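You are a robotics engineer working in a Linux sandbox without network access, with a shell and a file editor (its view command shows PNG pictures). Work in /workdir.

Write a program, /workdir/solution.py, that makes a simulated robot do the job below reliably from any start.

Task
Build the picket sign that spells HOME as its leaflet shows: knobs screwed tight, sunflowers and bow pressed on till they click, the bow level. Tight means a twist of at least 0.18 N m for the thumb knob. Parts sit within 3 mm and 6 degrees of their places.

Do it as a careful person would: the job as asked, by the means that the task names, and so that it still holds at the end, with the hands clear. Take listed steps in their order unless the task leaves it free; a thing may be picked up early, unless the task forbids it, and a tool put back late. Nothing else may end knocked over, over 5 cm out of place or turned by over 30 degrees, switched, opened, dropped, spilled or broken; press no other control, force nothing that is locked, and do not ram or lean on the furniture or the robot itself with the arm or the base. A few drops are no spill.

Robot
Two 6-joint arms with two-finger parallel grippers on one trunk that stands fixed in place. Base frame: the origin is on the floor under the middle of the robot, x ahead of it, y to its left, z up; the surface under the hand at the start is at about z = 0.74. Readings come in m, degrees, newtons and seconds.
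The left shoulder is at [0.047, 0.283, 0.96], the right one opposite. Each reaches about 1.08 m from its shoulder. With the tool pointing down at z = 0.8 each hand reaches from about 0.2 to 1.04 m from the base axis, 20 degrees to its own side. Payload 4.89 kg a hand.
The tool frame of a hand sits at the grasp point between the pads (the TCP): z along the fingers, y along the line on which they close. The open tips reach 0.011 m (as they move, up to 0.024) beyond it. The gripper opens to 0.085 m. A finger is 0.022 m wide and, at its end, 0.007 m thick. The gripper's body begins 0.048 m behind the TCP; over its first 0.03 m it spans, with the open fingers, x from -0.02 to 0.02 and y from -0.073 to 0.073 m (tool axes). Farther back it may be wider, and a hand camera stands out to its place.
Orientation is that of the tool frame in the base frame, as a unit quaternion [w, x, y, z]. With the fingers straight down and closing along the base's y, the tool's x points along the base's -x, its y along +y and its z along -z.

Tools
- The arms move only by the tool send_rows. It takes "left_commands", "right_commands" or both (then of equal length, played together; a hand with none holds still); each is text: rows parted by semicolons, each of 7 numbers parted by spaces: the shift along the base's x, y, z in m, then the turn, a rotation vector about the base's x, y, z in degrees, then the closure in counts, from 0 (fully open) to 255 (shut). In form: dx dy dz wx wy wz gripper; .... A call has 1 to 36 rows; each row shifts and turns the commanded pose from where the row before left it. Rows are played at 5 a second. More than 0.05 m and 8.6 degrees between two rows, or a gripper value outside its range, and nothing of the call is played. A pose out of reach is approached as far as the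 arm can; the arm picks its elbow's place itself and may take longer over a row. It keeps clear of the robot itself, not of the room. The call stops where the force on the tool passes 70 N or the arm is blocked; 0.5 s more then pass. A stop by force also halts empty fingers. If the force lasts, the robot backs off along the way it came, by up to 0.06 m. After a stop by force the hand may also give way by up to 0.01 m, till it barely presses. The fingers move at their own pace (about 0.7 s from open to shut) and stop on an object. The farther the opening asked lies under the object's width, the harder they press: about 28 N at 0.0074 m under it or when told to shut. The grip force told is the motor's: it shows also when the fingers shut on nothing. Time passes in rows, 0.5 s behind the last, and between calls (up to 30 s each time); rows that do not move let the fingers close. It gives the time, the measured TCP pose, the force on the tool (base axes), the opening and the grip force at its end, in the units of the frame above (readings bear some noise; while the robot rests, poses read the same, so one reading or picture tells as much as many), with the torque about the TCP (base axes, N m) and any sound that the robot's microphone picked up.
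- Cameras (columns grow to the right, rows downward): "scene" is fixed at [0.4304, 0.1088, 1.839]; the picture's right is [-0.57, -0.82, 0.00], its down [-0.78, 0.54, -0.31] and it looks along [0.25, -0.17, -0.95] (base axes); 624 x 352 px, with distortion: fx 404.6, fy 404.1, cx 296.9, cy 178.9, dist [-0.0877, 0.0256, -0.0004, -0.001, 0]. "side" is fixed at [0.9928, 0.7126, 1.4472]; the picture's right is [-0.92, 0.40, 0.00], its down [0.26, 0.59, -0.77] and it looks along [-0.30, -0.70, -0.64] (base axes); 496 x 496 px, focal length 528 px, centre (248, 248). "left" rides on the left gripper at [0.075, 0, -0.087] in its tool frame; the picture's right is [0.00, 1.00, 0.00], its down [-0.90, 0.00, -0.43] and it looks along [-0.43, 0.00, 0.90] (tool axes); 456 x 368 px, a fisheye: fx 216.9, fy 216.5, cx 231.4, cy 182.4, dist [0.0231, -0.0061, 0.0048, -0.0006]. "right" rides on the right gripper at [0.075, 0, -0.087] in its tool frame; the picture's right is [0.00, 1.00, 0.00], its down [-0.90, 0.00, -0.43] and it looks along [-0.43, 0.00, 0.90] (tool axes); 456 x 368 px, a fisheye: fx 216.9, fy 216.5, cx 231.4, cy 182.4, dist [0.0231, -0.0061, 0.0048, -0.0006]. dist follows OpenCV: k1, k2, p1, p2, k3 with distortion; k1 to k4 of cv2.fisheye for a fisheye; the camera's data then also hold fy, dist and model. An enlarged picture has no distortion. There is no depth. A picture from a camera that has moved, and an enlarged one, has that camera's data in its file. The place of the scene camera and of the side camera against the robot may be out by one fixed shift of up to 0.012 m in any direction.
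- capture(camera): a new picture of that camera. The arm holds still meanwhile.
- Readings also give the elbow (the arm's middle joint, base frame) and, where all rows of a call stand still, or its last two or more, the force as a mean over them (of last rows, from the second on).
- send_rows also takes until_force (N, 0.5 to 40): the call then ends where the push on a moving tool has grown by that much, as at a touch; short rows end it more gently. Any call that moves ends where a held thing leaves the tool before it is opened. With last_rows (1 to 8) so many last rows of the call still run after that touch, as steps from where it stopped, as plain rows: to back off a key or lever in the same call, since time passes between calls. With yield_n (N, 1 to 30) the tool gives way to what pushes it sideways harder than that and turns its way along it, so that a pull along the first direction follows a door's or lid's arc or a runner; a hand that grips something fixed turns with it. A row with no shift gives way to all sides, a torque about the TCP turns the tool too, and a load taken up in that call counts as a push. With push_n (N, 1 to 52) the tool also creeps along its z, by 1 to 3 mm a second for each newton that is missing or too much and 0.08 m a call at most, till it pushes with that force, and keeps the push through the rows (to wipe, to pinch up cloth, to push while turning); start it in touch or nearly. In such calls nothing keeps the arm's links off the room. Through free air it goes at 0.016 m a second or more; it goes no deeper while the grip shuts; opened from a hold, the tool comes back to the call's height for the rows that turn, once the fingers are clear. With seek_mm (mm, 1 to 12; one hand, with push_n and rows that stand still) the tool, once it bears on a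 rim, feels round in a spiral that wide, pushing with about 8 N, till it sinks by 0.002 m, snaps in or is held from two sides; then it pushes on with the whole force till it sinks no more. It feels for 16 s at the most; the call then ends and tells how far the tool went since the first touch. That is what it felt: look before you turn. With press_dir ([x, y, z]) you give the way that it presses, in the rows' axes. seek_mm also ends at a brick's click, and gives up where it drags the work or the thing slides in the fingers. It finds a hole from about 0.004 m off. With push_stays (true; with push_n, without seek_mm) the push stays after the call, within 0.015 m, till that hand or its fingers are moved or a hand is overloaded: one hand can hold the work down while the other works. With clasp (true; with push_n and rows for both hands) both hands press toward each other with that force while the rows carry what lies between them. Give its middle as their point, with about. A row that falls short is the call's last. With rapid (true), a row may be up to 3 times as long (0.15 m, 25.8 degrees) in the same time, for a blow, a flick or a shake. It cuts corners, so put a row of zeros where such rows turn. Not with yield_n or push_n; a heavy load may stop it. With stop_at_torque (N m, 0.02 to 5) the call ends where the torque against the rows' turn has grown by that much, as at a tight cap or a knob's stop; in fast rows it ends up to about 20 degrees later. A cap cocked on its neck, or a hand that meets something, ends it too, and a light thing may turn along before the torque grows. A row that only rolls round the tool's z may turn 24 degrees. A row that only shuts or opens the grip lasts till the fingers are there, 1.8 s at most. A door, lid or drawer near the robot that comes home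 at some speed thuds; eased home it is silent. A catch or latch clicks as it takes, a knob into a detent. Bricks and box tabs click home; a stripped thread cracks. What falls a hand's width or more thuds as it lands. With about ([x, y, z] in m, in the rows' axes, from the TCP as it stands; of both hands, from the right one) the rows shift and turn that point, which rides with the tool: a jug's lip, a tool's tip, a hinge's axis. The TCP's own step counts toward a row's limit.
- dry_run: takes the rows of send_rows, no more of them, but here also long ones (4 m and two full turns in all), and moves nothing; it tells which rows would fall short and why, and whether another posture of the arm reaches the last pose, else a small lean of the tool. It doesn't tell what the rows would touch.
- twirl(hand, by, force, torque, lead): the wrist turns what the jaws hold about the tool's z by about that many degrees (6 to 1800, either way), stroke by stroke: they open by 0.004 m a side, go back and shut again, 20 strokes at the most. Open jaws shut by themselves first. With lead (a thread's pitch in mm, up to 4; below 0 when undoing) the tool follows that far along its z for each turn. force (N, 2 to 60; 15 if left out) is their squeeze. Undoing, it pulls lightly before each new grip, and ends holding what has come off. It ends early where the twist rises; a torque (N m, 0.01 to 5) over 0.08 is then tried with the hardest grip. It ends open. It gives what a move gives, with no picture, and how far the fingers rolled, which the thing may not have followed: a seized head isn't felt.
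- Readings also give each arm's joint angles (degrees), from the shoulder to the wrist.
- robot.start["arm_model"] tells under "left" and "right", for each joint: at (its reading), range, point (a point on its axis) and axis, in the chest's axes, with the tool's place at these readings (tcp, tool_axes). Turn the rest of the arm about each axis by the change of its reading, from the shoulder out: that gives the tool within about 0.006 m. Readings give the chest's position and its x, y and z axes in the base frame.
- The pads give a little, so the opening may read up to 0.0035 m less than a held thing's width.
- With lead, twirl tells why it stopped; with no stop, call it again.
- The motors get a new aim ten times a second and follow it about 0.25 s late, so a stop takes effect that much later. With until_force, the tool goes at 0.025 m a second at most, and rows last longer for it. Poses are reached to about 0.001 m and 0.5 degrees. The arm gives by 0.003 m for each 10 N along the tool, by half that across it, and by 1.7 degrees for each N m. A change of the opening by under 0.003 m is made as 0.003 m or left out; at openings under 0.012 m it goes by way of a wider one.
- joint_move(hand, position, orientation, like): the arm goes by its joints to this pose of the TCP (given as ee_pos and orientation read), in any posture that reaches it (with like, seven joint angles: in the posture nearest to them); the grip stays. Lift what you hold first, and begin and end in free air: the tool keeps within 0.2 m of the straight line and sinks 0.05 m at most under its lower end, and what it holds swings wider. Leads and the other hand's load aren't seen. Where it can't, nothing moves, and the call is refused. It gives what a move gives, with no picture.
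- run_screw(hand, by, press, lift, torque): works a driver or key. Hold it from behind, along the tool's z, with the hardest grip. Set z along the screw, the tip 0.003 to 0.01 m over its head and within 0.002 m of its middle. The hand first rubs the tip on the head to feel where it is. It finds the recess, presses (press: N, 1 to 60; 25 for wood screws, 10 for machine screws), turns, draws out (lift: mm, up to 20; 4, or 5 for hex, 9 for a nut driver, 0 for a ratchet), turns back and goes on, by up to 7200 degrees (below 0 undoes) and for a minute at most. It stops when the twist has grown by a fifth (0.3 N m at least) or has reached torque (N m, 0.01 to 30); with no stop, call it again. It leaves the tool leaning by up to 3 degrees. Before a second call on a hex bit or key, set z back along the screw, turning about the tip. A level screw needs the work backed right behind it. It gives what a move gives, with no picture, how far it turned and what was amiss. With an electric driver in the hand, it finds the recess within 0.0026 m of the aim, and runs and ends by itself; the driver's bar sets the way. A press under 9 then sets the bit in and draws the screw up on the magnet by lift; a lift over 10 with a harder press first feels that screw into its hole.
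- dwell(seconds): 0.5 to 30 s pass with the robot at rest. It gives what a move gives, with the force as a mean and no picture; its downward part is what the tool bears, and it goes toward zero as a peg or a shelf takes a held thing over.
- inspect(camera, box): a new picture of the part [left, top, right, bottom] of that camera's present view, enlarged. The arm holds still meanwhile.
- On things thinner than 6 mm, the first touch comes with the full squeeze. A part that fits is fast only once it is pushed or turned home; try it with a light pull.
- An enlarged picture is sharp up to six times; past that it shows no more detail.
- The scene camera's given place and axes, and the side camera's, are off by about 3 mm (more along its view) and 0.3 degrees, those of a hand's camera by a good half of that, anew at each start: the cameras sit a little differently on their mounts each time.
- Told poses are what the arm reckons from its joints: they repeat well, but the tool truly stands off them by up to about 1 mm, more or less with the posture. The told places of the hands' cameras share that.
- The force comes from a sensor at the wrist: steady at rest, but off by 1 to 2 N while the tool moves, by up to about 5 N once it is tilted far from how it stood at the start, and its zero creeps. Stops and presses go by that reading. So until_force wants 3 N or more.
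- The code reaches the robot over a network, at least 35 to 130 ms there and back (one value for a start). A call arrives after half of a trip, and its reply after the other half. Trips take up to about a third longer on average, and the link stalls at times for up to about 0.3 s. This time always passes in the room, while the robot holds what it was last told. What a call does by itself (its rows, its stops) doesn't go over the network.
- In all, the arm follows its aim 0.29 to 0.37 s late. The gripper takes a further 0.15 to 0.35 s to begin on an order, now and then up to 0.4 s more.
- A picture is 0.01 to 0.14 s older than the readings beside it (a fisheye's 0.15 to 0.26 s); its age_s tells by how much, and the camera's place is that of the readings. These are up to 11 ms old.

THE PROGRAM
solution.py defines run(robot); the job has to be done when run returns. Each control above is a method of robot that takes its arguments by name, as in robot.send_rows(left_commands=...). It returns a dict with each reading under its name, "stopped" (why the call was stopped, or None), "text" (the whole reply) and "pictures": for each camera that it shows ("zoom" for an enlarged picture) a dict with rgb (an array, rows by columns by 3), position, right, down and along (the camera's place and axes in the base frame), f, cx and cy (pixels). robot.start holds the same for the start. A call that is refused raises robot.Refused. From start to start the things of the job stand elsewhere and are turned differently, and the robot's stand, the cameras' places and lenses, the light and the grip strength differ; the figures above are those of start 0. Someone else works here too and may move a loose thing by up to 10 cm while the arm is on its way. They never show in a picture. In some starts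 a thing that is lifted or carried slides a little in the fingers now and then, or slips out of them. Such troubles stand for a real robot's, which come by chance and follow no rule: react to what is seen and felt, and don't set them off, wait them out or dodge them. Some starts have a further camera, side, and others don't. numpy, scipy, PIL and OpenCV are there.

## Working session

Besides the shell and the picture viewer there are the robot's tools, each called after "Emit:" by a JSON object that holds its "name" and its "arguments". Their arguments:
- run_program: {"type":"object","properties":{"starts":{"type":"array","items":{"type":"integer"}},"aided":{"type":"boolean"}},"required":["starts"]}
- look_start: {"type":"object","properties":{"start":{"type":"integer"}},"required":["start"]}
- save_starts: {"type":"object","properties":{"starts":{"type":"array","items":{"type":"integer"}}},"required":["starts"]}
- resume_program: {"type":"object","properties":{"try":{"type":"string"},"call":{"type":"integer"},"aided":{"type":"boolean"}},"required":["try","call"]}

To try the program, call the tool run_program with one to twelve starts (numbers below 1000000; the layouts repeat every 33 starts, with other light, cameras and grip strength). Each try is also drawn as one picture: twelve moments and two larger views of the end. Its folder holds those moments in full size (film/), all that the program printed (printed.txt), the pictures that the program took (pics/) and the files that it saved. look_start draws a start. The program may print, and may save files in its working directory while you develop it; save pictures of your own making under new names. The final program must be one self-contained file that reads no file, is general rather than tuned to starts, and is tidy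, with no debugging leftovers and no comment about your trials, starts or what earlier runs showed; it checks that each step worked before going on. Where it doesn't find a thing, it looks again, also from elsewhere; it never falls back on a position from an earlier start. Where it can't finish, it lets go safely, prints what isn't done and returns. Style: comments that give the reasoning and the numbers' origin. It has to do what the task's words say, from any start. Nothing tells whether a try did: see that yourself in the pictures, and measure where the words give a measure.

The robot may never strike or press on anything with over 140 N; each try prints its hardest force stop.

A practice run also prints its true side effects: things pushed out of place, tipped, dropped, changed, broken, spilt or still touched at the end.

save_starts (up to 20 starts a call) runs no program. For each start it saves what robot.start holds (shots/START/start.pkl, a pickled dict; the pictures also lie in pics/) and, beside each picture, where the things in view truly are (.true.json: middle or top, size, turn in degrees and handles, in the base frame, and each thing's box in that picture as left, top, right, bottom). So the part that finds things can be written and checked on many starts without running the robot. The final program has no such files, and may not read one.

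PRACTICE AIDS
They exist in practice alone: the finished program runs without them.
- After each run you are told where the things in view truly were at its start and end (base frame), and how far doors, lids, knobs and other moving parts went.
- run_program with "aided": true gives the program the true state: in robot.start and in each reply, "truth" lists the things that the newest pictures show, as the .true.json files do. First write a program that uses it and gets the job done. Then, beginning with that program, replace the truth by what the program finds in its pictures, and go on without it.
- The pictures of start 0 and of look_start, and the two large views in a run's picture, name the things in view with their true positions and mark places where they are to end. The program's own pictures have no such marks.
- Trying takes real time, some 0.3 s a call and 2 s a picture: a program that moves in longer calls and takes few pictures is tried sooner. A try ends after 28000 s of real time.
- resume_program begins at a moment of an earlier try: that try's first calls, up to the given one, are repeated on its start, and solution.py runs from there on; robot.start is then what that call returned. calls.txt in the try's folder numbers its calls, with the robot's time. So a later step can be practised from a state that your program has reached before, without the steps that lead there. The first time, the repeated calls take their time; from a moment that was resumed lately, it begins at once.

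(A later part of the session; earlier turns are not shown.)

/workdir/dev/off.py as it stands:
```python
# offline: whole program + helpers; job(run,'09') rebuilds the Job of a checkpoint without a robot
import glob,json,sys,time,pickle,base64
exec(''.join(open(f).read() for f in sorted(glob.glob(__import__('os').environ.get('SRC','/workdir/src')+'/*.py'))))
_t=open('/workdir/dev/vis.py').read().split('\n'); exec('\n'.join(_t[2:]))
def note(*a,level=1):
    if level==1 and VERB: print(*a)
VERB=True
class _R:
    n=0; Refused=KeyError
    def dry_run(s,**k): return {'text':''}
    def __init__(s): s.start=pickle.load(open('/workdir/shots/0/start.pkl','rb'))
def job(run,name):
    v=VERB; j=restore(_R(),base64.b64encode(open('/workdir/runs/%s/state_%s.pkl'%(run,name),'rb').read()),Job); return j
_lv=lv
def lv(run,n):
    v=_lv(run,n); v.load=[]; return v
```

```bash
cd /workdir; cat src/80_job.py
```

```text
# ---------------------------------------------------------------- the job

PLAQUES = ('H', 'wreath', 'M', 'E')  # from the left; the wreath stands for the O
CLICKING = ('sunflower', 'bow')
TWIST = 0.25  # N m for a knob: the 0.18 asked for, with room for the sensor's error


def leaflet_steps():
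    """The leaflet's order: each part's name and its place (mm) on the back."""
    outer, inner = COLUMNS[::3], COLUMNS[1:3]
    return (
        [(colour + ' picket', (0, y, 0)) for colour, y in zip(['white', 'green'] * 2, COLUMNS)]
        + [('rail', (x, 0, PLANK)) for x in ROWS[::-1]]
        + [('knob', (x, y, 2 * PLANK)) for y in outer for x in ROWS[::-1]]
        + [('sunflower', (x, y, 2 * PLANK)) for y in inner for x in ROWS[::-1]]
        + [(name, (0, y, PLANK)) for name, y in zip(PLAQUES, COLUMNS)]
        + [('bow', (POST_X, COLUMNS[1], PLANK + POST_SHOULDER))])


def has_clicked(arm):
    return 'snap' in arm.heard or 'click' in arm.heard


class Job(Handling):
    """The leaflet's steps, each checked by touch and by sight."""

    def place_of(self, spot):
        return self.back.pose @ frame(np.array(spot) * MM)

    def host_of(self, part, spot):
        """The part that this one goes onto."""
        if part.kind == 'plaque':
            return next(other for other in self.mounted if other.spot == (0, spot[1], 0))
        if part.kind == 'bow':
            return next(other for other in self.mounted if other.name == 'wreath')
        return self.back

    # ---- putting a part on

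    def look_from_above(self, load, host, seat):
        """Hold the part just over its place, a little aside so that the camera sees that place."""
        arm, grip = load.arm, GRIPS[load.part.kind]
        tool = load.tool_for(host.pose @ seat)
        inward = np.sign(tool[:3, 1] @ (arm.base - tool[:3, 3]))
        aside = tool[:3, :2] @ np.multiply(load.grasp.faces.aside, [MM, inward * MM]) * [1, 1, 0]
        above = shifted(tool, aside + UP * (grip.entry + 0.045))
        self.travel(arm, self.standoff(arm, above, 0.005))
        return self.follow_sign([arm.picture(self.back.surround(0.02))])

    def look_at_host(self, load, host, seat):
        """The pose of what a part goes onto, from a close-up; None if it isn't where expected."""
        arm, part, place = load.arm, load.part, host.pose @ seat
        foot = place[:3, 3]
        if host is self.back:  # of the pegs that the part takes, the one nearest to the camera
            pegs = outline(list(itertools.product(ROWS, COLUMNS)), seat[2, 3] / MM + 3)
            foot = min((foot for foot in carry(host.pose, pegs)
                        if clearance(foot[None], part.model.at(place)) < 0),
                       key=lambda foot: np.linalg.norm(foot - (arm.pose @ arm.mount)[:3, 3]))
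        close = arm.picture(foot + UP * GRIPS[part.kind].entry + 0.014 * SIX_WAYS)
        fit = fit_pose(host.model, host.pose, [close], FINE, (1, 1, 0.05, 0.01, 0.01, 0.01),
                       self.others(host))
        note('    host', close.number, (fit.pose - host.pose)[:3, 3] * 1000, 'share %.2f' % fit.share, fit.count, 'UNSEEN' * (fit.share < 0.38))  #DEV
        return fit.pose if fit.share > 0.38 else None

    def sight(self, load, host, seat):
        """Measure both the part and what it goes onto; as one camera sees both from one pose, its
        own errors cancel.

        seat is the part's place in the host's frame. Returns the tool's pose for it, or None if
        the part can't be put on as it is held.
        """
        arm, part = load.arm, load.part
        for searched in (False, True):
            there = self.look_from_above(load, host, seat)
            if not self.look_at_load(load):
                return None
            pose = self.look_at_host(load, host, seat) if there or searched else None
            if pose is None and not searched:
                self.find_sign(arm)
            else:
                break
        tool = load.tool_for((host.pose if pose is None else pose) @ seat)
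        # A knob is turned about the tool's axis, so it has to lie on that axis.
        askew = part.kind == 'knob' and (lean_of(tool) > 3 or np.hypot(*load.hold[:2, 3]) > 2 * MM)
        crowded = self.crowding(tool, load.width, self.others(part), overlap=3 * MM) == np.inf
        if askew or crowded or not arm.reaches(tool, planning=False):
            note('    BAD HOLD', show(load.hold), arm.reaches(tool), self.crowding(tool, load.width, self.others(part)))  #DEV
            return None
        return tool

    def insert(self, load, tool):
        """Lower the part onto its pegs, feeling for them if it lands on top; tells if it is on."""
        arm, grip = load.arm, GRIPS[load.part.kind]

        def height():
            return arm.pose[2, 3] - tool[2, 3]

        tool = shifted(tool, np.array(MISS.pop(len(self.mounted), (0, 0, 0))) * MM)  #DEV
        if arm.move(shifted(tool, UP * (grip.entry + 0.012)), rest=0, until_force=8):
            note('    IN THE WAY', height())  #DEV
            return False
        arm.settle(shifted(tool, UP * (grip.entry + 0.004)))
        quick = max(0, round((grip.entry / MM - 7) / 3))
        self.touch_down(arm, -UP, [1] * 9 + [3] * quick + [1] * 10)
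        note('    down: height %.1f' % (height() * 1000), 'off', (arm.pose - tool)[:2, 3] * 1000, 'force', arm.force, bool(arm.reply['stopped']), arm.heard)  #DEV
        halfway = (grip.entry + grip.rest) / 2
        home = halfway if load.part.kind in CLICKING else min(halfway, grip.rest + 2 * MM)
        if home < height() < grip.entry + MM:  # on a chamfer, or it rubs: a firmer push will do
            self.touch_down(arm, -UP, [1] * round((height() - grip.rest) / MM + 6), 9)
            note('    PUSHED: height %.1f' % (height() * 1000), 'off', (arm.pose - tool)[:2, 3] * 1000, arm.heard)  #DEV
        if height() > halfway:  # only then: on a part that is on, the spiral would drag the sign
            arm.wait(2, push_n=10, seek_mm=3, press_dir=[0, 0, -1])
            note('    SEEK: height %.1f' % (height() * 1000), 'off', (arm.pose - tool)[:2, 3] * 1000, 'force', arm.force, bool(arm.reply['stopped']), arm.heard)  #DEV
        strayed = np.linalg.norm((arm.pose - tool)[:2, 3]) > 6 * MM  # it has slid off sideways
        return has_clicked(arm) or height() < home and not strayed

    def put_on(self, load, host, seat):
        """Tells whether the part could be brought onto its pegs."""
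        load.arm.heard = ''
        for _ in range(3):
            tool = self.sight(load, host, seat)
            if tool is None:
                break
            if self.insert(load, tool):
                return True
            self.unload(load.arm)
            if self.touch_down(load.arm, UP, [2] * 14, 8):  # it is on after all, and holds
                return True
        return False

    # ---- fastening

    def screw(self, arm):
        """Run a knob down its six turns of 1 mm; tells whether it ended tight."""
        start = arm.pose[2, 3]
        for _ in range(5):
            stopped = arm.read(self.robot.twirl(hand=arm.side, by=1800, force=15, torque=TWIST,
                                                lead=1.0))['stopped']
            note('    twirl: sunk %.1f' % ((start - arm.pose[2, 3]) * 1000), 'force', arm.force, extras(arm.reply))  #DEV
            if stopped or start - arm.pose[2, 3] > 0.008:  # deeper, the tips would meet the rail
                break
        arm.jaws(0.04)
        arm.slide(0.03 * UP, 0.01)
        return 'torque asked for' in (stopped or '')

    @staticmethod
    def press(arm, most):
        """Push down by about 3 N a step till it clicks: a sunflower takes 10 N, the bow 20 N.
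        Sinking by 3 mm with no click means that the fingers slide."""
        start = arm.pose[2, 3]
        for _ in range(20):
            if has_clicked(arm) or arm.force[2] > most or start - arm.pose[2, 3] > 3 * MM:
                break
            arm.slide(-UP * 1.5 * MM, rest=2)
        note('    press: sunk %.1f' % ((start - arm.pose[2, 3]) * 1000), 'force', arm.force, arm.heard or 'NO CLICK')  #DEV
        return has_clicked(arm)

    def fasten(self, load):
        """Finish what the part needs and leave it; tells whether it is fast."""
        if load.part.kind == 'knob':
            load.arm.load = None
            return self.screw(load.arm)
        fast = load.part.kind not in CLICKING or self.press(load.arm, 30)
        self.let_go(load)
        return fast

    def fasten_again(self, load):
        """A second go at a part that stands on its peg: grip a knob anew, or press on the top of
        the others with shut fingers, which don't slide."""
        arm, part = load.arm, load.part
        tool = load.tool_for(part.pose)
        note('    AGAIN')  #DEV
        if part.kind == 'knob':
            self.hover(arm, tool, load.width + 0.012)
            return self.straddle(arm, tool, load.grasp) and self.screw(arm)
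        top = np.r_[part.pose[:2, 3], part.corners[:, 2].max() + tip_reach(0)]
        tool = frame(top, rot_z(lean_and_spin(tool[:3, :3])[1]) @ DOWN)
        self.hover(arm, tool, 0)
        arm.settle(shifted(tool, UP * 0.008))
        self.touch_down(arm, -UP, [1] * 14)
        fast = self.press(arm, 36)
        arm.slide(0.04 * UP, 0.01)
        return fast

    def level_bow(self, load, place):
        """Turn the bow on its post till it is level."""
        arm = load.arm
        note('    LEVEL BOW')  #DEV
        tool = load.tool_for(load.part.pose)
        self.hover(arm, tool, load.width + 0.008)
        if self.straddle(arm, tool, load.grasp):
            arm.jaws(load.grasp.width - SQUEEZE)
            arm.move(load.tool_for(frame(load.part.pose[:3, 3], place[:3, :3])), until_force=10)
        self.let_go(load)

    # ---- checking

    def check(self, arm, part, host, seat):
        """Look at a part that has been put on from two sides, and set its pose to what is seen.
        Returns how far it stands over its place, or None if it isn't there."""
        part.pose = host.pose @ seat
        arm.aim_jaws(FULL_OPENING)
        axes, views = rot_z(lean_and_spin(arm.pose[:3, :3])[1]) @ DOWN, []
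        for side in (1, -1):
            offset = 0.04 * side * axes[:, 1] + 0.1 * UP
            self.go(arm, self.standoff(arm, frame(part.middle + offset, axes)))
            if not views:
                self.follow_sign([arm.picture(self.back.surround(0.02))])
                part.pose = host.pose @ seat
            views.append(arm.picture(part.surround(0.01)))
        place, others = part.pose, self.others(part)
        # The others' height has been felt; a knob's hasn't, as the fingers regrip it all the time.
        heights = (0, 0.003, 0.006) if part.kind == 'knob' else (0,)
        fits = [fit_pose(part.model, shifted(place, UP * height), views, CLOSE,
                         (2, 2, 0.05, 0.01, 0.01, 4), others) for height in heights]
        note('    check', views[0].number, (fits[0].pose - place)[:2, 3] * 1000, 'turn %.2f' % wrap(heading(fits[0].pose) - heading(place)), 'shares', np.array([f.share for f in fits]))  #DEV
        fit = max(fits, key=lambda fit: fit.share + 0.1 * (fit is fits[0]))
        if fit.share < 0.3 or np.linalg.norm((fit.pose - place)[:2, 3]) > 0.004:
            note('    NOT IN PLACE')  #DEV
            return None
        part.pose = fit.pose
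        return fit.pose[2, 3] - place[2, 3]

    def mount(self, load, goal, spot):
        """Put the held part on at the goal pose; tells whether it sits there and is fast."""
        part, arm = load.part, load.arm
        host = self.host_of(part, spot)
        seat = inverse(self.place_of(host.spot)) @ goal
        if not self.put_on(load, host, seat):
            self.set_aside(load)
            return False
        part.fast = self.fasten(load)
        height = self.check(arm, part, host, seat)
        if height is not None and (not part.fast or part.kind == 'knob' and height > 2 * MM):
            part.fast = self.fasten_again(load)
            height = self.check(arm, part, host, seat)
        for _ in range(2):
            if (part.kind == 'bow' and height is not None
                    and abs(wrap(heading(part.pose) - heading(self.back.pose), 180)) > 3):
                self.level_bow(load, host.pose @ seat)
                height = self.check(arm, part, host, seat)
        return part.fast and height is not None and height < 2 * MM

    @staticmethod
    def sits(part, place):
        """Whether a part that has been fastened is within the task's 3 mm and 6 degrees."""
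        pose = nearest_alike(part.pose, part.model, place)
        turn = tilt(pose) if part.model.period == ROUND else turn_between(pose, place)
        return part.fast and np.linalg.norm((pose - place)[:3, 3]) < 3 * MM and turn < 6

    # ---- the steps

    def next_part(self, name, target):
        """The loose part to use: of those that may be the one named, the nearest to its place."""
        fitting = [part for part in self.loose if part.name == name]
        unread = [part for part in self.loose if part.name == 'plaque' and name in PLAQUES]
        side = np.sign(carry(inverse(self.back.pose), target[:3, 3])[1].round(3))
        return min(fitting or unread, default=None, key=lambda part: (
            np.linalg.norm(part.middle - target[:3, 3]) + part.put_off - self.on_sign(part)
            - 3 * side * np.clip(part.middle[1] - self.back.pose[1, 3], -0.1, 0.1)))

    def bring(self, part, views, spot):
        """One go with a located part: mount it, or lay it so that it can be mounted next time."""
        target = self.place_of(spot)
        plan = self.plan_mounting(part, target)
        direct = True
        if plan.cost > 4:  # an awkward grasp: two easy ones may be safer
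            other = self.plan_restaging(part, self.picks(part, False), target)
            if other.cost + 2.5 < plan.cost or (plan.cost > 9 and other.cost < np.inf):
                plan, direct = other, False
        if plan.cost == np.inf:  # it may be easier once its neighbours are gone, or seen anew
            note('  NO PLAN')  #DEV
            part.put_off += 1
            return False
        note('  plan', 'direct' if direct else 'RESTAGE', plan.arm.side, plan.grasp.name, 'pitch', plan.grasp.pitch, 'open %.0f' % (plan.opening * 1000), 'cost %.1f' % plan.cost, 'goal', show(plan.goal))  #DEV
        load = self.take(part, plan, views)
        if load and not direct:
            self.put_down(load, plan.goal)
        return load and direct and self.mount(load, plan.goal, spot)

    def have_a_go(self, part, views, spot):
        """Tells whether the part is mounted now. One that slips out is left for the next round."""
        try:
            if part.setbacks % 4 == 3:
                self.drag_free(part)
            elif part.face_down:
                self.turn_over(part, views, self.place_of(spot))
            elif self.sits(part, self.place_of(spot)) or self.bring(part, views, spot):
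                return True
        except Dropped:
            self.give_up_loads()
        return False

    def do_step(self, name, spot):
        misses = 0
        for _ in range(24):  # reading the plaques may take four rounds, a fall a dozen
            part = self.next_part(name, self.place_of(spot))
            setbacks = misses + (part.setbacks if part else 0)
            views = part and self.locate(part, self.arm_for(part), (0, 45, -45)[setbacks % 3])
            if views and part.name == 'plaque' and part.overturned:  # to be read, it must be turned
                self.have_a_go(part, views, spot)
            elif not views or part.name == 'plaque':
                misses += 1
                note('  MISS', misses)  #DEV
                if part is None and misses > 3:
                    raise Unfinished(f"the {name} wasn't found")
                if part is None or misses % 2 == 0:
                    self.survey()
            elif part.name == name and self.have_a_go(part, views, spot):
                part.spot, part.seat = spot, inverse(self.back.pose) @ part.pose
                self.loose.remove(part)
                self.mounted.append(part)
                return
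        raise Unfinished(f"the {name} didn't go on")

    def steps_left(self):
        done = [part.spot for part in self.mounted]
        return [(name, spot) for name, spot in leaflet_steps() if spot not in done]

    def look_over(self):
        """See the finished sign once more; a top part that has left its place is loose again."""
        for arm in self.arms:
            own = [part for part in self.mounted
                   if part.spot[1] * arm.sense > 0 and part.model not in (PICKET, RAIL)]
            points, views = np.vstack([part.surround(0.005) for part in own]), []
            arm.aim_jaws(FULL_OPENING)
            for x in (0, 0.09):
                self.travel(arm, self.standoff(arm, frame(points.mean(0) + [x, 0, 0.11], DOWN)))
                views.append(arm.picture(points))
            self.follow_sign(views)
            for part in own:
                if not any(self.shows(view, part) for view in views):
                    note('  GONE', part.name, part.spot)  #DEV
                    self.mounted.remove(part)
                    self.loose.append(part)

    def prepare(self):
        for arm in self.arms:
            self.park(arm)
        self.survey()
        self.beds = [(part.kind, part.pose) for part in self.loose]
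        for arm in self.arms[::-1]:
            self.calibrate(arm)

    def build(self):
        for _ in range(2):
            for name, spot in self.steps_left():
                checkpoint(self, '%02d' % len(self.mounted))  #DEV
                note('STEP', len(self.mounted), name, spot, 't', max(a.reply['time_s'] for a in self.arms))  #DEV
                self.do_step(name, spot)
                if len(self.mounted) == STOP: return  #DEV
            self.look_over()
            if not self.steps_left():
                return

    def withdraw(self):
        """Lay down what is still held and take both hands clear."""
        for arm in sorted(self.arms, key=lambda arm: arm.pose[2, 3]):
            try:
                if arm.load:
                    self.set_aside(arm.load)
            except Dropped:
                self.give_up_loads()
            self.park(arm)


MISS, STOP = {}, 99  #DEV
def run(robot):
    robot = Counted(robot)  #DEV
    if STATE: globals()['Job'] = functools.partial(restore, blob=STATE, cls=globals()['Job'])  #DEV
    job = Job(robot)
    if STATE: job.prepare = lambda: 0  #DEV
    try:
        job.prepare()
        job.build()
    except Exception as reason:  # whatever has gone wrong, the hands must still let go and leave
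        print('Stopped:', reason)
        import traceback; note('TRACE', traceback.format_exc())  #DEV
    try:
        job.withdraw()
    except (Unfinished, robot.Refused) as reason:
        print("The hands couldn't be taken clear:", reason)
    left = [name for name, _ in job.steps_left()]
    print('Not mounted: ' + ', '.join(left) if left else 'The sign is finished.')
```

```bash
cd /workdir; ls runs/052_start26/pics | tail -40; cat dev/pics.py; grep -v dry_run runs/052_start26/calls.txt | awk '$2>2020' | head -90 | cut -c1-80 | tr '\n' ';'
```

```text
927_zoom.json
927_zoom.png
933_zoom.json
933_zoom.png
936_zoom.json
936_zoom.png
937_zoom.json
937_zoom.png
938_zoom.json
938_zoom.png
951_zoom.json
951_zoom.png
952_zoom.json
952_zoom.png
954_zoom.json
954_zoom.png
956_left.json
956_left.png
958_zoom.json
958_zoom.png
960_zoom.json
960_zoom.png
963_zoom.json
963_zoom.png
973_zoom.json
973_zoom.png
976_zoom.json
976_zoom.png
979_zoom.json
979_zoom.png
980_zoom.json
980_zoom.png
981_zoom.json
981_zoom.png
996_zoom.json
996_zoom.png
997_zoom.json
997_zoom.png
999_zoom.json
999_zoom.png
exec(open('/workdir/dev/off.py').read())
ims=[]
for a in sys.argv[1:]:
    run,ns=a.split(':')
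    for n in ns.split(','):
        v=lv(run,int(n)); im=cv2.resize(v.rgb.astype(np.uint8)[:,:,::-1],(400,400)).copy(); cv2.putText(im,run[4:]+':'+n,(4,16),0,0.5,(255,0,255),1); ims.append(im)
while len(ims)%4: ims.append(ims[0]*0)
cv2.imwrite('/workdir/dev/t.png',np.vstack([np.hstack(ims[i:i+4]) for i in range(0,len(ims),4)]))
1197 2024.2 s send_rows;1198 2024.2 s capture;1199 2026.5 s send_rows;1200 2026.6 s inspect;1201 2029.0 s send_rows;1202 2029.0 s inspect;1204 2034.1 s send_rows;1205 2034.2 s inspect;1206 2035.4 s send_rows;1207 2036.5 s send_rows;1208 2037.6 s send_rows;1209 2038.7 s send_rows;1210 2041.3 s send_rows;1211 2042.4 s send_rows;1212 2043.5 s send_rows;1213 2044.6 s send_rows;1214 2045.7 s send_rows;1215 2045.8 s inspect;1216 2047.0 s send_rows;1217 2048.1 s send_rows;1218 2049.2 s send_rows;1219 2050.3 s send_rows;1220 2051.8 s send_rows;1221 2051.8 s inspect;1222 2053.8 s send_rows;1223 2056.7 s send_rows;1224 2056.7 s inspect;1225 2057.1 s inspect;1226 2057.2 s inspect;1227 2060.0 s send_rows;1228 2061.1 s send_rows;1229 2062.2 s send_rows;1230 2063.3 s send_rows;1231 2064.3 s send_rows;1232 2067.8 s send_rows;1233 2069.0 s send_rows;1234 2070.3 s send_rows;1235 2072.0 s send_rows;1236 2072.1 s inspect;1237 2072.4 s inspect;1238 2074.3 s send_rows;1239 2074.4 s inspect;1240 2078.2 s send_rows;1241 2082.3 s send_rows;1242 2082.4 s capture;1243 2084.4 s send_rows;1244 2084.4 s inspect;1245 2086.6 s send_rows;1246 2086.6 s inspect;1257 2093.2 s send_rows;1258 2093.2 s capture;1259 2095.2 s send_rows;1260 2095.3 s inspect;1261 2097.0 s send_rows;1262 2097.1 s inspect;1273 2104.5 s send_rows;1274 2104.5 s capture;1275 2106.5 s send_rows;1276 2106.6 s inspect;1277 2108.9 s send_rows;1278 2109.0 s inspect;1289 2115.3 s send_rows;1290 2115.3 s capture;1291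 2117.3 s send_rows;1292 2117.4 s inspect;1293 2119.5 s send_rows;1294 2119.6 s inspect;1295 2124.2 s send_rows;1296 2124.3 s capture;1297 2126.3 s send_rows;1298 2126.4 s inspect;1299 2128.1 s send_rows;1300 2128.2 s inspect;1311 2135.5 s send_rows;1312 2135.6 s capture;1313 2137.6 s send_rows;1314 2137.7 s inspect;1315 2139.8 s send_rows;1316 2139.8 s inspect;1327 2146.3 s send_rows;1328 2146.4 s capture;1329 2148.3 s send_rows;1330 2148.4 s inspect;1331 2150.5 s send_rows;1332 2150.6 s inspect;1343 2157.1 s send_rows;1344 2157.2 s capture;1345 2159.1 s send_rows;1346 2159.2 s inspect;1347 2160.9 s send_rows;
```

```bash
cd /workdir; cat src/60_scene.py
```

```text
# ---------------------------------------------------------------- what lies where

WIDE = (12, 9, 6, 4, 3, 2, 2, 1.4, 1, 1)  # search widths (mm) from a rough guess
CLOSE = (3, 2, 1.4, 1, 1)  # and from a good one
FINE = (1.4, 1, 0.7, 0.5, 0.5)  # and in a close-up
FLAT = (15, 15, 6, 0.2, 0.2, 20)  # spreads of a part that lies flat
FREE = (15, 15, 15, 25, 25, 20)  # of one that leans on something
UPRIGHT = (8, 8, 1, 0.2, 0.2, 20)  # of a small one whose height is known
LEANING = (5, 5, 5, 15, 15, 15)  # of a small one whose lean is roughly known
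STILL = (0.1,) * 6  # and of one whose pose is only to be tested

# Leans from which the search for a large part's pose starts, its spreads, and by how much it must
# fit better than the pose before. A rail's roll shows faintly: a false one gains up to 0.1.
LEANS = [([(10, 0, 0), (0, 10, 0)], FREE, 0.05)]
RAIL_LEANS = [([(10, 0, 0)], FREE[:4] + (0.5, 20), 0.05), ([(0, 25, 0)], FREE[:4] + (3, 20), 0.15)]
HALF_ROLL = rot([180, 0, 0])
LONG_AXES = {'white picket': [0], 'green picket': [0], 'rail': [1], 'plaque': [0, 1]}  # to roll on
# Turns from which the search for a small part's pose starts; knobs and sunflowers rest at about 50.
ROUND_TUMBLES = [rot(rot_z(turn)[0] * lean)
                 for lean, step in ((20, 90), (50, 45), (90, 45), (165, 90))
                 for turn in range(0, 360, step)]
BOW_TUMBLES = [rot([pitch, 0, 0]) @ rot([0, roll, 0])
               for pitch in (-15, 0, 15) for roll in range(-135, 181, 45)]


class Unfinished(Exception):
    """The job can't go on; the text says why."""


def coverage(view, part, others=()):
    """The share of the part's place in a picture that has the part's colours."""
    points = carry(part.pose, part.model.inner)
    pixels = view.project(points)
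    seen = view.inside(pixels) & ~view.blocked(points, view.gripper + list(others))
    if np.count_nonzero(seen) < 20:
        return 0.0
    columns, rows = np.round(pixels[seen]).astype(int).T
    classes = colour_classes(view.paint[rows, columns])
    return float(np.any([classes[name] for name in FOOTPRINTS[part.kind][0]], 0).mean())


def bore_evidence(views, pose):
    """From -1 to 1: whether a hole shows under a small part, in the pictures that face its foot.

    A hole has under a fifth of its rim's brightness; the bow's tartan keeps over half in green.
    """
    foot, votes = pose @ frame(axes=HALF_ROLL), []
    for view in views:
        if angle(foot[:3, 2], view.eye - foot[:3, 3]) < 70:
            fit = fit_pose(BORE, foot, [view], (1.4, 1, 0.7), (1, 1) + STILL[2:])
            rings = carry(fit.pose, [ring(1.6, 0), ring(4.4, 0)])
            hole, rim = np.median(view.colours(view.project(rings))[..., 1], axis=1)
            note('        bore %.2f %.2f' % (fit.share, hole / rim), level=2)  #DEV
            votes += [1 if fit.share > 0.6 and hole < 0.45 * rim else -1] if fit.count else []
    return np.mean(votes) if votes else 0.0


def face_colours(views, pose, height, half=24):
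    """A plaque's face as the pictures show it, at a millimetre a cell."""
    steps = np.arange(-half, half + 1)
    points = carry(pose, grid(steps, steps, height) * MM)
    return np.mean([cv2.remap(view.paint, view.project(points).astype(np.float32), None,
                              cv2.INTER_LINEAR) for view in views], 0)


def lacks_boss(views, pose):
    """Whether a picket shows its back. Unless glare washes it out, the bare boss on its face
    differs from the paint round it by 0.15 or more in chroma; the back is even to 0.03."""
    rings = carry(pose, [ring(3, BOSS_TOP), ring(20, PLANK)])
    samples = [view.colours(view.project(rings)) for view in views]
    hues = [np.median(chroma(rgb), axis=2).T for rgb in samples if np.median(rgb[0]) < 245]
    return bool(hues) and np.median([np.linalg.norm(boss - beside) for boss, beside in hues]) < 0.06


def read_plaque(views, pose):
    """Which plaque this is and which way is up: the name and the pose turned to match."""
    if np.mean(colour_classes(face_colours(views, pose, 14, 22))['black']) > 0.9:  # its back
        return 'plaque', pose @ frame(14 * MM * UP, HALF_ROLL)
    turns = [pose @ frame(axes=rot_z(turn)) for turn in (0, 90, 180, 270)]
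    leafy = colour_classes(face_colours(views, pose, 22))
    if np.mean(leafy['leaf'] | leafy['green']) > 0.25:
        # The post is bare wood, redder by about 0.4 than the leaves at the other three places.
        spot = frame((POST_X * MM, 0, 0))
        redness = [face_colours(views, turned @ spot, POST_SHOULDER, 4)[..., 0].mean()
                   for turned in turns]
        note('      wreath', np.array(redness))  #DEV
        second, best = np.argsort(redness)[-2:]
        return 'wreath' if redness[best] > redness[second] + 0.1 else 'plaque', turns[best]
    scores = {}
    for letter, corners in LETTERS.items():
        stencil = np.zeros((43, 43), np.float32)
        cv2.fillPoly(stencil, [np.round((np.array(corners)[:, ::-1] + 21) * 2).astype(np.int32)], 1,
                     shift=1)
        for index, turned in enumerate(turns):
            face = face_colours(views, turned, 16)[..., 2]
            scores[letter, index] = cv2.matchTemplate(face, stencil, cv2.TM_CCOEFF_NORMED).max()
    letter, index = max(scores, key=scores.get)
    note('      letters', {l: round(float(max(v for k, v in scores.items() if k[0] == l)), 2) for l in LETTERS})  #DEV
    return (letter, turns[index]) if scores[letter, index] > 0.5 else ('plaque', pose)


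class Scene:
    """The robot's picture of the table, and the looking and travelling that keep it true."""

    def __init__(self, robot):
        self.robot = robot
        self.arms = [Arm(robot, 'left'), Arm(robot, 'right')]
        self.room, self.back = None, None
        self.loose, self.mounted = [], []
        self.beds = []  # the kind and the pose of each part as it was first seen

    def parts_but(self, part):
        """All the other parts, those of the sign first."""
        return [other for other in [self.back] + self.mounted + self.loose if other is not part]

    def others(self, part):
        """The bodies of everything but this part."""
        return [body for other in self.parts_but(part) for body in other.bodies]

    # ---- getting about

    @staticmethod
    def berth(arm):
        """Where an arm waits: drawn back, and as far to its side as the room allows."""
        return arm.nearest(frame([0.42, 0.52 * arm.sense, 1.02], DOWN))

    def park(self, arm):
        if np.linalg.norm((arm.pose - self.berth(arm))[:3, 3]) > 0.02:
            self.go(arm, self.berth(arm))

    @staticmethod
    def extent(arm, pose):
        """Points on the hand and on what it holds, with the tool at a pose."""
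        held = [carry(pose @ arm.load.hold, arm.load.part.model.corners)] if arm.load else []
        return np.vstack([hand_at(pose, arm.opening)] + held)

    def off_leaflet(self, arm, pose):
        return clearance(self.extent(arm, pose), self.room.leaflet if self.room else [])

    def standoff(self, arm, pose, margin=0.02):
        """A pose to look from: this one, drawn back till it is in reach and off the leaflet."""
        pose = arm.nearest(pose)
        for _ in range(40):
            if self.off_leaflet(arm, pose) > margin:
                break
            pose = arm.nearest(shifted(pose, -0.01 * self.room.leaflet[0][1][:3, 0]))
        return pose

    def go(self, arm, goal):
        """Up, across and down; round the leaflet's front if it is near.

        A part is carried low and slowly, 25 mm over the tallest thing, so that a fall does little.
        """
        held = arm.load and arm.load.part
        tops = [part.corners[:, 2].max() for part in self.loose + self.mounted if part is not held]
        tallest = max([FACE_Z + PEG_TOP * MM] + tops)
        hanging = max(pose[2, 3] - self.extent(arm, pose)[:, 2].min()
                      for pose in arm.path(arm.pose, goal, 1)[::3] + [goal])
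        height = tallest + hanging + (0.025 if held else 0.04)
        start, end = (arm.nearest(shifted(pose, UP * max(0, height - pose[2, 3])))
                      for pose in (arm.pose, goal))
        route = [start, end]
        if min(self.off_leaflet(arm, pose) for pose in arm.path(start, end, 0.02)) < 0.012:
            foot = self.room.leaflet[0][1]
            # 0.13 m in front of the foot, the hand and its camera can spin freely.
            route[1:1] = [arm.nearest(shifted(pose, -foot[:3, 0] * max(
                0, carry(inverse(foot), pose[:3, 3])[0] + 0.13))) for pose in (start, end)]
        stopped = arm.move(*route, goal, step=0.03 if arm.load else 0.045)
        if LEFT_THE_TOOL in stopped:  # late news of a part that is already known to be gone
            self.go(arm, goal)
        elif stopped:
            raise Unfinished(f'the {arm.side} arm met something on its way')

    def other(self, arm):
        return self.arms[arm is self.arms[0]]

    def travel(self, arm, goal):
        """Bring one arm to a pose, with the other one out of its way unless it offers a part."""
        if not self.other(arm).load:
            self.park(self.other(arm))
        self.go(arm, goal)

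    def arm_for(self, part):
        return self.arms[int(part.middle[1] < self.back.pose[1, 3])]

    # ---- finding the parts

    def sweep(self, x, spin):
        """Whole pictures from along the table, each arm taking its half."""
        views = []
        for arm in self.arms:
            own = []
            for out in np.array([0.08, 0.27, 0.46]) * arm.sense - 0.04:
                self.travel(arm, arm.nearest(frame([x, out, 1.03], rot_z(spin * arm.sense) @ DOWN)))
                own.append(arm.picture())
                if self.room is None:
                    arm.bound = max(arm.bound, Room(own).bound(arm.sense))
            views += own
        return views

    def survey(self):
        """Find the fixed things and all parts that aren't mounted yet."""
        views = []
        for attempt in range(3):
            # First from over the middle; then from the near edge, where the floor is no backdrop.
            near = self.room.table[:, 0].min() if self.room else 0.45
            views += self.sweep(*[(0.72, 90), (near + 0.05, 0), (near + 0.2, 0)][attempt])
            if self.room is None:
                room = Room(views)
                if room.board is None or (not room.leaflet and attempt < 2):
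                    continue
                self.room = room
                for arm in self.arms:
                    arm.bound = room.bound(arm.sense)
            missing = self.take_stock(views)
            if not missing:
                return
        if self.back is None:
            raise Unfinished("the sign's back wasn't found")
        # What isn't on the table may have fallen onto the sign.
        for arm, kind in itertools.product(self.arms, missing):
            part = Part(kind, shifted(self.back.pose, [0, 0.07 * arm.sense, 0]))
            if (sum(other.kind == kind for other in self.loose + self.mounted) < KIT[kind]
                    and self.refind(part, self.overlook(arm, part))):
                self.loose.append(part)

    def take_stock(self, views):
        """List the loose parts; returns the kinds of which some are missing."""
        plan = Plan(views, self.room.table.min(0), self.room.table.max(0), 0.002, room=self.room)
        known = self.mounted + [self.back] if self.back else []
        for part in known:
            plan.open &= ~plan.area(part.surround(0.004))
        self.loose, missing = [], []
        for kind, count in KIT.items():
            count -= sum(part.kind == kind for part in known)
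            matches = plan.search(FOOTPRINTS[kind], count) if count else []
            if len(matches) < count:
                missing.append(kind)
            note('  stock', kind, [(round(float(s), 2), (p[:2] * 1000).round().tolist(), float(h)) for s, p, h in matches])  #DEV
            for _, place, turn in matches:
                part = Part(kind, frame(place - UP * TOPS[kind] * MM, rot_z(turn)))
                if kind == 'back':
                    self.back = part
                else:
                    self.loose.append(part)
        return missing

    # ---- keeping track of the sign

    def calibrate(self, arm):
        """Fit the camera's mount and the back's pose to views from all round the back."""
        for _ in range(3):
            views = []
            bearing = arm.posture(frame(self.back.middle, DOWN)).bearing
            for spin, pitch in ((0, 0), (75, 0), (150, 0), (0, 20), (-75, 0), (-150, 0)):
                axes = rot_z(spin + bearing) @ rot([0, pitch, 0]) @ DOWN
                pose = frame(self.back.middle - 0.13 * axes[:, 2], axes)
                self.travel(arm, self.standoff(arm, pose))
                views.append(arm.picture(self.back.surround(0.01)))
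            pose = fit_pose(BACK, self.back.pose, views, WIDE[:5], FLAT).pose
            mount, pose = fit_mount(BACK, pose, views, FACE_Z)
            shares = [fit_pose(BACK, pose, [view], (1,), STILL).share for view in views]
            note('calibrated', arm.side, mount[:3, 3] * 1000, rotvec(mount[:3, :3]), show(pose), np.array(shares))  #DEV
            if min(shares) > 0.4 * max(shares) > 0.12:  # it lay still for all of them
                break
            self.find_sign(arm)
        else:
            raise Unfinished("the sign's back couldn't be measured")
        # The brass hanger marks the sign's top: it is yellower than the board on the other side.
        ends = alike(pose, BARE_PLAQUE)
        blues = [np.mean([view.paint[tuple(np.round(pixel[::-1]).astype(int))][1] for view in views
                          for pixel in view.project(carry(end, HANGER)) if view.inside(pixel)])
                 for end in ends]
        note('    hanger', np.array(blues))  #DEV
        arm.mount, self.back.pose = mount, ends[int(np.argmin(blues))]

    def move_sign(self, pose):
        self.back.pose = frame(np.r_[pose[:2, 3], FACE_Z], rot_z(heading(pose)))
        for part in self.mounted:
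            part.pose = self.back.pose @ part.seat

    def fit_sign(self, views, guess):
        self.move_sign(guess)
        riders = [(part.model, part.pose, self.others(part))
                  for part in self.mounted if part.model in (PICKET, RAIL)]
        return fit_pose(BACK, guess, views, (3, 2, 2, 1.4, 1.4), (3, 3, 0.1, 0.02, 0.02, 1.5),
                        self.others(self.back), riders=riders)

    def search_sign(self, views, near):
        """The best fit round some poses. A wide search would take a shadow's edge for the back's,
        so several narrow ones are made."""
        steps = itertools.product((-5, 0, 5), (-5, 0, 5), (-2.5, 0, 2.5))
        fit = max((self.fit_sign(views, pose @ frame((x * MM, y * MM, 0), rot_z(turn)))
                   for (x, y, turn), pose in itertools.product(steps, near)),
                  key=lambda fit: fit.share)
        note('    sign search', (fit.pose - near[0])[:3, 3] * 1000, 'turn %.2f' % (heading(fit.pose) - heading(near[0])), 'share %.2f' % fit.share, fit.count)  #DEV
        return fit

    def follow_sign(self, views):
        """Keep track of the sign, which slides a little as it is worked on; False if it is gone."""
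        before = self.back.pose
        fit = self.fit_sign(views, before)
        note('    sign', [v.number for v in views], (fit.pose - before)[:3, 3] * 1000, 'turn %.2f' % (heading(fit.pose) - heading(before)), 'share %.2f' % fit.share, fit.count)  #DEV
        if fit.share < 0.38:
            fit = self.search_sign(views, [before])
        self.move_sign(fit.pose if fit.share > 0.3 else before)
        return fit.share > 0.3

    def find_sign(self, arm):
        """Search for the sign from three sides, as someone may have moved it by up to 0.1 m."""
        views, before = [], self.back.pose
        for offset in ([0, 0.12, 0.22], [0.1, 0, 0.22], [0, -0.12, 0.22]):
            self.travel(arm, self.standoff(arm, frame(before[:3, 3] + offset, DOWN)))
            views.append(arm.picture())
        plan = Plan(views, before[:2, 3] - 0.28, before[:2, 3] + 0.28, 0.002, room=self.room)
        for part in self.loose:
            if not (arm.load and arm.load.part is part):
                plan.open &= ~plan.area(part.corners, 0.003)
        corners = np.vstack([part.corners for part in [self.back] + self.mounted])
        corners = carry(inverse(before), corners)[:, :2] / MM
        footprint = (SIGN_COLOURS, [corners[ConvexHull(corners).vertices]],
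                     heading(before) + np.arange(-90, 90, 2), 0.3)
        found = [frame(place, rot_z(turn)) for _, place, turn in plan.search(footprint, 1)]
        note('    FIND SIGN', [show(pose) for pose in found])  #DEV
        fit = self.search_sign(views, found + [before])
        self.move_sign(fit.pose if fit.share > 0.2 else before)
        if fit.share <= 0.2:
            raise Unfinished("the sign isn't to be seen")

    # ---- measuring a loose part

    def overlook(self, arm, part, spin=0):
        """A whole picture from over a part, with the fingers spread out of the way."""
        arm.aim_jaws(FULL_OPENING)
        self.travel(arm, self.standoff(arm, frame(part.middle + 0.16 * UP, rot_z(spin) @ DOWN)))
        return arm.picture()

    def refind(self, part, view):
        """Search a wide picture for a part, which someone may have moved by up to 0.1 m. Returns
        the match's score, or 0."""
        half = 0.115 + part.model.radius
        patch = [view], part.middle[:2] - half, part.middle[:2] + half, 0.0015
        sign, known = [self.back] + self.mounted, self.parts_but(part)
        plan = Plan(*patch, FACE_Z, self.room)
        plan.explain(known, view.eye)
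        matches = [match + (part.kind,) for match in plan.search(FOOTPRINTS[part.kind], 1)]
        if part.kind == 'plaque':  # on the sign its black plate is lost among the shadows
            plan = Plan(*patch, FACE_Z + 0.03, self.room)
            plan.open &= plan.area(np.vstack([other.corners for other in sign]))
            for other in known:
                if other.kind == 'plaque':
                    plan.open &= ~plan.area(other.corners, -0.008)
            matches += plan.faces()
        note('    refind', [(round(float(s), 2), ((p - part.middle)[:2] * 1000).round().tolist(), float(h), n) for s, p, h, n in sorted(matches, key=lambda m: -m[0])[:2]])  #DEV
        if not matches:
            return 0.0
        score, place, turn, part.name = max(matches, key=lambda match: match[0])
        place += (place - view.eye) * (FACE_Z - place[2]) / (place - view.eye)[2]
        part.pose = frame(place - UP * TOPS[part.kind] * MM, rot_z(turn))
        return score

    def locate(self, part, arm, spin=0):
        """Measure a loose part from three sides; gives the pictures, or None if it is gone."""
        wide, before = self.overlook(arm, part, spin), Part(part.kind, part.pose, part.name)
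        match, small, fit = self.refind(part, wide), part.kind in TUMBLING, None
        if small and not match:
            return None
        views, height = [wide], max(0.1, part.model.radius)
        margin = 0.05 if not match else 0.025 if self.on_sign(part) else 0.012
        for offset in ([-0.04, 0.06 * arm.sense, height], [0.04, -0.06 * arm.sense, height]):
            pose = frame(part.middle + rot_z(spin) @ offset, rot_z(spin) @ DOWN)
            self.travel(arm, self.standoff(arm, pose))
            views.append(arm.picture(part.surround(margin)))
        if match:
            fit = self.tumbled_pose(part, views) if small else self.lying_pose(part, views)
            part.pose = fit.pose
        # A large part's footprint scores about 0.85 where it lies flat, under 0.7 on its edge.
        doubtful = not small and match < 0.72 and (not fit or self.judge(part)(fit) < 0.5)
        found = doubtful and self.try_edges(part, views, fit, before) or match
        there = found and all(self.shows(view, part) for view in views[1:])
        note('  located', part.name, show(part.pose), 'share %.2f' % fit_pose(part.model, part.pose, views, (1,), STILL, self.others(part)).share, 'views', views[0].number, '' if there else 'NOT THERE')  #DEV
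        return views if there else None

    def lying_pose(self, part, views):
        """The pose of a picket, a rail or a plaque, which is read on the way."""
        fit = self.best_pose(part, views, self.first_guesses(part, views[0]))
        if part.kind == 'plaque':
            part.name, part.pose = read_plaque(views[1:], fit.pose)
            fit = self.best_pose(part, views, [part.pose])
        elif part.model is PICKET and lacks_boss(views, fit.pose):
            fit = self.best_pose(part, views, [fit.pose @ frame(PLANK * MM * UP, HALF_ROLL)])
        return fit

    def try_edges(self, part, views, lying, before):
        """Whether a large part on its edge suits the pictures better than its lying fit does.

        A plaque can't be read then, so it keeps the name that it had before. If it was put down on
        its edge, that pose is favoured, since its two faces are hard to tell apart from above.
        """
        volume, others = Volume(views, part, self.parts_but(part)), self.others(part)

        def rating(fit):
            return self.judge(part)(fit) + 0.6 * volume.score(fit.pose)

        options = [(max(0.3, rating(lying) + 0.1 if lying else 0), part.name, part.pose)]
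        part.name = before.name
        turns = [rot_z(spin) @ rot(roll * axis) for axis in np.eye(3)[LONG_AXES[part.kind]]
                 for spin in range(0, 360, 10 if part.kind == 'plaque' else 3)
                 for roll in (-90, -65, 65, 90)]
        starts = sorted((volume.best_place(part.model, turn) for turn in turns), key=volume.score)
        for start in starts[-24:] + [before.pose]:
            fit = fit_pose(part.model, start, views, WIDE[1:], (8, 8, 8, 12, 12, 12), others)
            # A rail's faces are alike, so one that leans over the other way is among the rest.
            if STEEP < tilt(fit.pose) < (100 if part.kind == 'rail' else 180):
                options.append((rating(fit) + 0.1 * (start is before.pose), part.name, fit.pose))
        best = max(options, key=lambda option: option[0])
        note('    EDGE? bar %.2f' % options[0][0], ['%.2f %s' % (o[0], show(o[2])) for o in sorted(options[1:], key=lambda o: -o[0])[:2]])  #DEV
        _, part.name, part.pose = best
        return best is not options[0]

    def on_sign(self, part):
        return within(carry(self.back.pose, PANEL.corners)[:, :2], part.corners).any()

    def first_guesses(self, part, view):
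        """Poses that fit the colour match. It knows neither the height nor a plaque's way up, and
        may take a picket's ends for each other."""
        ray = (view.eye - part.middle) / (view.eye - part.middle)[2]
        heights = (0, 0.014, 0.028, 0.042) if self.on_sign(part) else (0,)
        turns = {'plaque': (0, 90), 'rail': (0,)}.get(part.kind, (0, 180))
        return [shifted(part.pose, ray * height) @ frame(axes=rot_z(turn))
                for height in heights for turn in turns]

    def shows(self, view, part):
        """Whether the part's colours and edges are where it is believed to be."""
        others = self.others(part)
        covered = coverage(view, part, others)
        share = fit_pose(part.model, part.pose, [view], (1.4,), STILL, others).share
        note('      shows', view.number, 'covered %.2f share %.2f' % (covered, share))  #DEV
        return covered > 0.15 and share > 0.22

    def judge(self, part):
        """A function that rates fits of this part. A pose inside something else hides its own
        outline, so few points make a poor fit, and so does sinking in."""
        model, others = part.model, self.others(part)

        def merit(fit):
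            corners = carry(fit.pose, model.corners)
            sunk = -min(self.room.over_ground(corners), clearance(corners, others) + 2 * MM) / MM
            return fit.share * min(1.0, fit.count / 120) - 0.03 * max(0.0, sunk - 1.5)

        return merit

    def best_pose(self, part, views, guesses):
        """The part's pose: flat, unless a leaning one fits clearly better."""
        model, others, merit = part.model, self.others(part), self.judge(part)
        middle = frame(model.middle)

        def flat_from(guess, reaches):
            up = np.copysign(UP, guess[2, 2])
            level = frame(guess[:3, 3], rot(swing(guess[:3, 2], up)) @ guess[:3, :3])
            return fit_pose(model, level, views, reaches, FLAT, others)

        best = max((flat_from(guess, WIDE) for guess in guesses), key=merit)
        if merit(best) < 0.66:  # the wide search may have taken a shadow's edge for the part's
            beside = [flat_from(shifted(best.pose, step), WIDE[3:]) for step in ring(7, 0, count=8)]
            note('      beside %.2f %.2f' % (merit(best), max(map(merit, beside))))  #DEV
            best = max([best] + beside, key=lambda fit: merit(fit) + 0.1 * (fit is best))
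        for leans, spread, lead in RAIL_LEANS if part.kind == 'rail' else LEANS:
            starts = [best.pose @ middle @ frame(axes=rot(sense * np.array(lean))) @ inverse(middle)
                      for lean in leans for sense in (1, -1)]
            free = max((fit_pose(model, start, views, WIDE, spread, others)
                        for start in guesses + starts), key=merit)
            best = max(best, flat_from(free.pose, WIDE[3:]), key=merit)
            note('      flat %.2f' % merit(best), show(best.pose), 'free %.2f' % merit(free), show(free.pose))  #DEV
            if tilt(free.pose) > 1.5 and merit(free) > merit(best) + lead:
                best = free
        return best

    def resting_poses(self, part, view, turns):
        """Poses that fit a small part's colour match, turned so and resting on what is below."""
        model, ray = part.model, (view.eye - part.middle) / (view.eye - part.middle)[2]
        grounds = self.room.heights_near(part.middle)
        if self.on_sign(part):
            grounds += [FACE_Z + layers * PLANK * MM for layers in range(5)]
        for ground, turn in itertools.product(grounds, turns):
            axes = part.pose[:3, :3] @ turn
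            rise = ground - ((model.corners - model.middle) @ axes[2]).min() - part.middle[2]
            yield frame(part.middle + ray * rise, axes) @ frame(-model.middle)

    def tumbled_pose(self, part, views):
        """The pose of a small part, which may lie any way up.

        Its shadow is as large as itself, so the searches are narrow ones, from many starts.
        """
        model, others, merit = part.model, self.others(part), self.judge(part)

        def best_from(shifts):
            def starts(turns):
                return [shifted(pose, shift) for shift in shifts
                        for pose in self.resting_poses(part, views[0], turns)]

            upright = max((fit_pose(model, pose, views, WIDE[2:], UPRIGHT, others)
                           for pose in starts([np.eye(3)])), key=merit)
            fits = [fit_pose(model, pose, views, (6, 4, 3, 2, 2), LEANING, others)
                    for pose in starts(ROUND_TUMBLES if model.period == ROUND else BOW_TUMBLES)]
            # Upside down, a knob or the bow has much the same outline: only the hole tells.
            over = frame(model.middle, rot([0, 180, 0])) @ frame(-model.middle)
            poses = [fit.pose for fit in sorted(fits, key=merit)[-4:]]
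            fits = [upright] + [fit_pose(model, pose, views, CLOSE, LEANING, others)
                                for pose in poses + [poses[-1] @ over, upright.pose @ over]]
            note('      poses', ['%.2f@%.0f' % (merit(f) + 0.2 * bore_evidence(views[1:], f.pose) + 0.05 * (f is upright), tilt(f.pose)) for f in fits])  #DEV
            return max(fits, key=lambda fit: merit(fit) + 0.05 * (fit is upright)
                       + 0.2 * bore_evidence(views[1:], fit.pose))

        best = best_from([np.zeros(3)])
        if merit(best) < 0.66:  # the colour match may have been centred on one end of the part
            best = best_from([np.zeros(3), *ring(9, 0, count=6)])
        return best
```

```bash
cd /workdir; cat dev/off.py; python3 dev/pics.py 052_start26:1242,1244,1246,1258,1260,1262,1274,1276,1278,1290,1292,1294
```

```text
# offline: whole program + helpers; job(run,'09') rebuilds the Job of a checkpoint without a robot
import glob,json,sys,time,pickle,base64
exec(''.join(open(f).read() for f in sorted(glob.glob(__import__('os').environ.get('SRC','/workdir/src')+'/*.py'))))
_t=open('/workdir/dev/vis.py').read().split('\n'); exec('\n'.join(_t[2:]))
def note(*a,level=1):
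    if level==1 and VERB: print(*a)
VERB=True
class _R:
    n=0; Refused=KeyError
    def dry_run(s,**k): return {'text':''}
    def __init__(s): s.start=pickle.load(open('/workdir/shots/0/start.pkl','rb'))
def job(run,name):
    v=VERB; j=restore(_R(),base64.b64encode(open('/workdir/runs/%s/state_%s.pkl'%(run,name),'rb').read()),Job); return j
_lv=lv
def lv(run,n):
    v=_lv(run,n); v.load=[]; return vTraceback (most recent call last):
  File "/workdir/dev/pics.py", line 6, in <module>
    v=lv(run,int(n)); im=cv2.resize(v.rgb.astype(np.uint8)[:,:,::-1],(400,400)).copy(); cv2.putText(im,run[4:]+':'+n,(4,16),0,0.5,(255,0,255),1); ims.append(im)
  File "<string>", line 16, in lv
  File "<string>", line 35, in lv
IndexError: list index out of range
```

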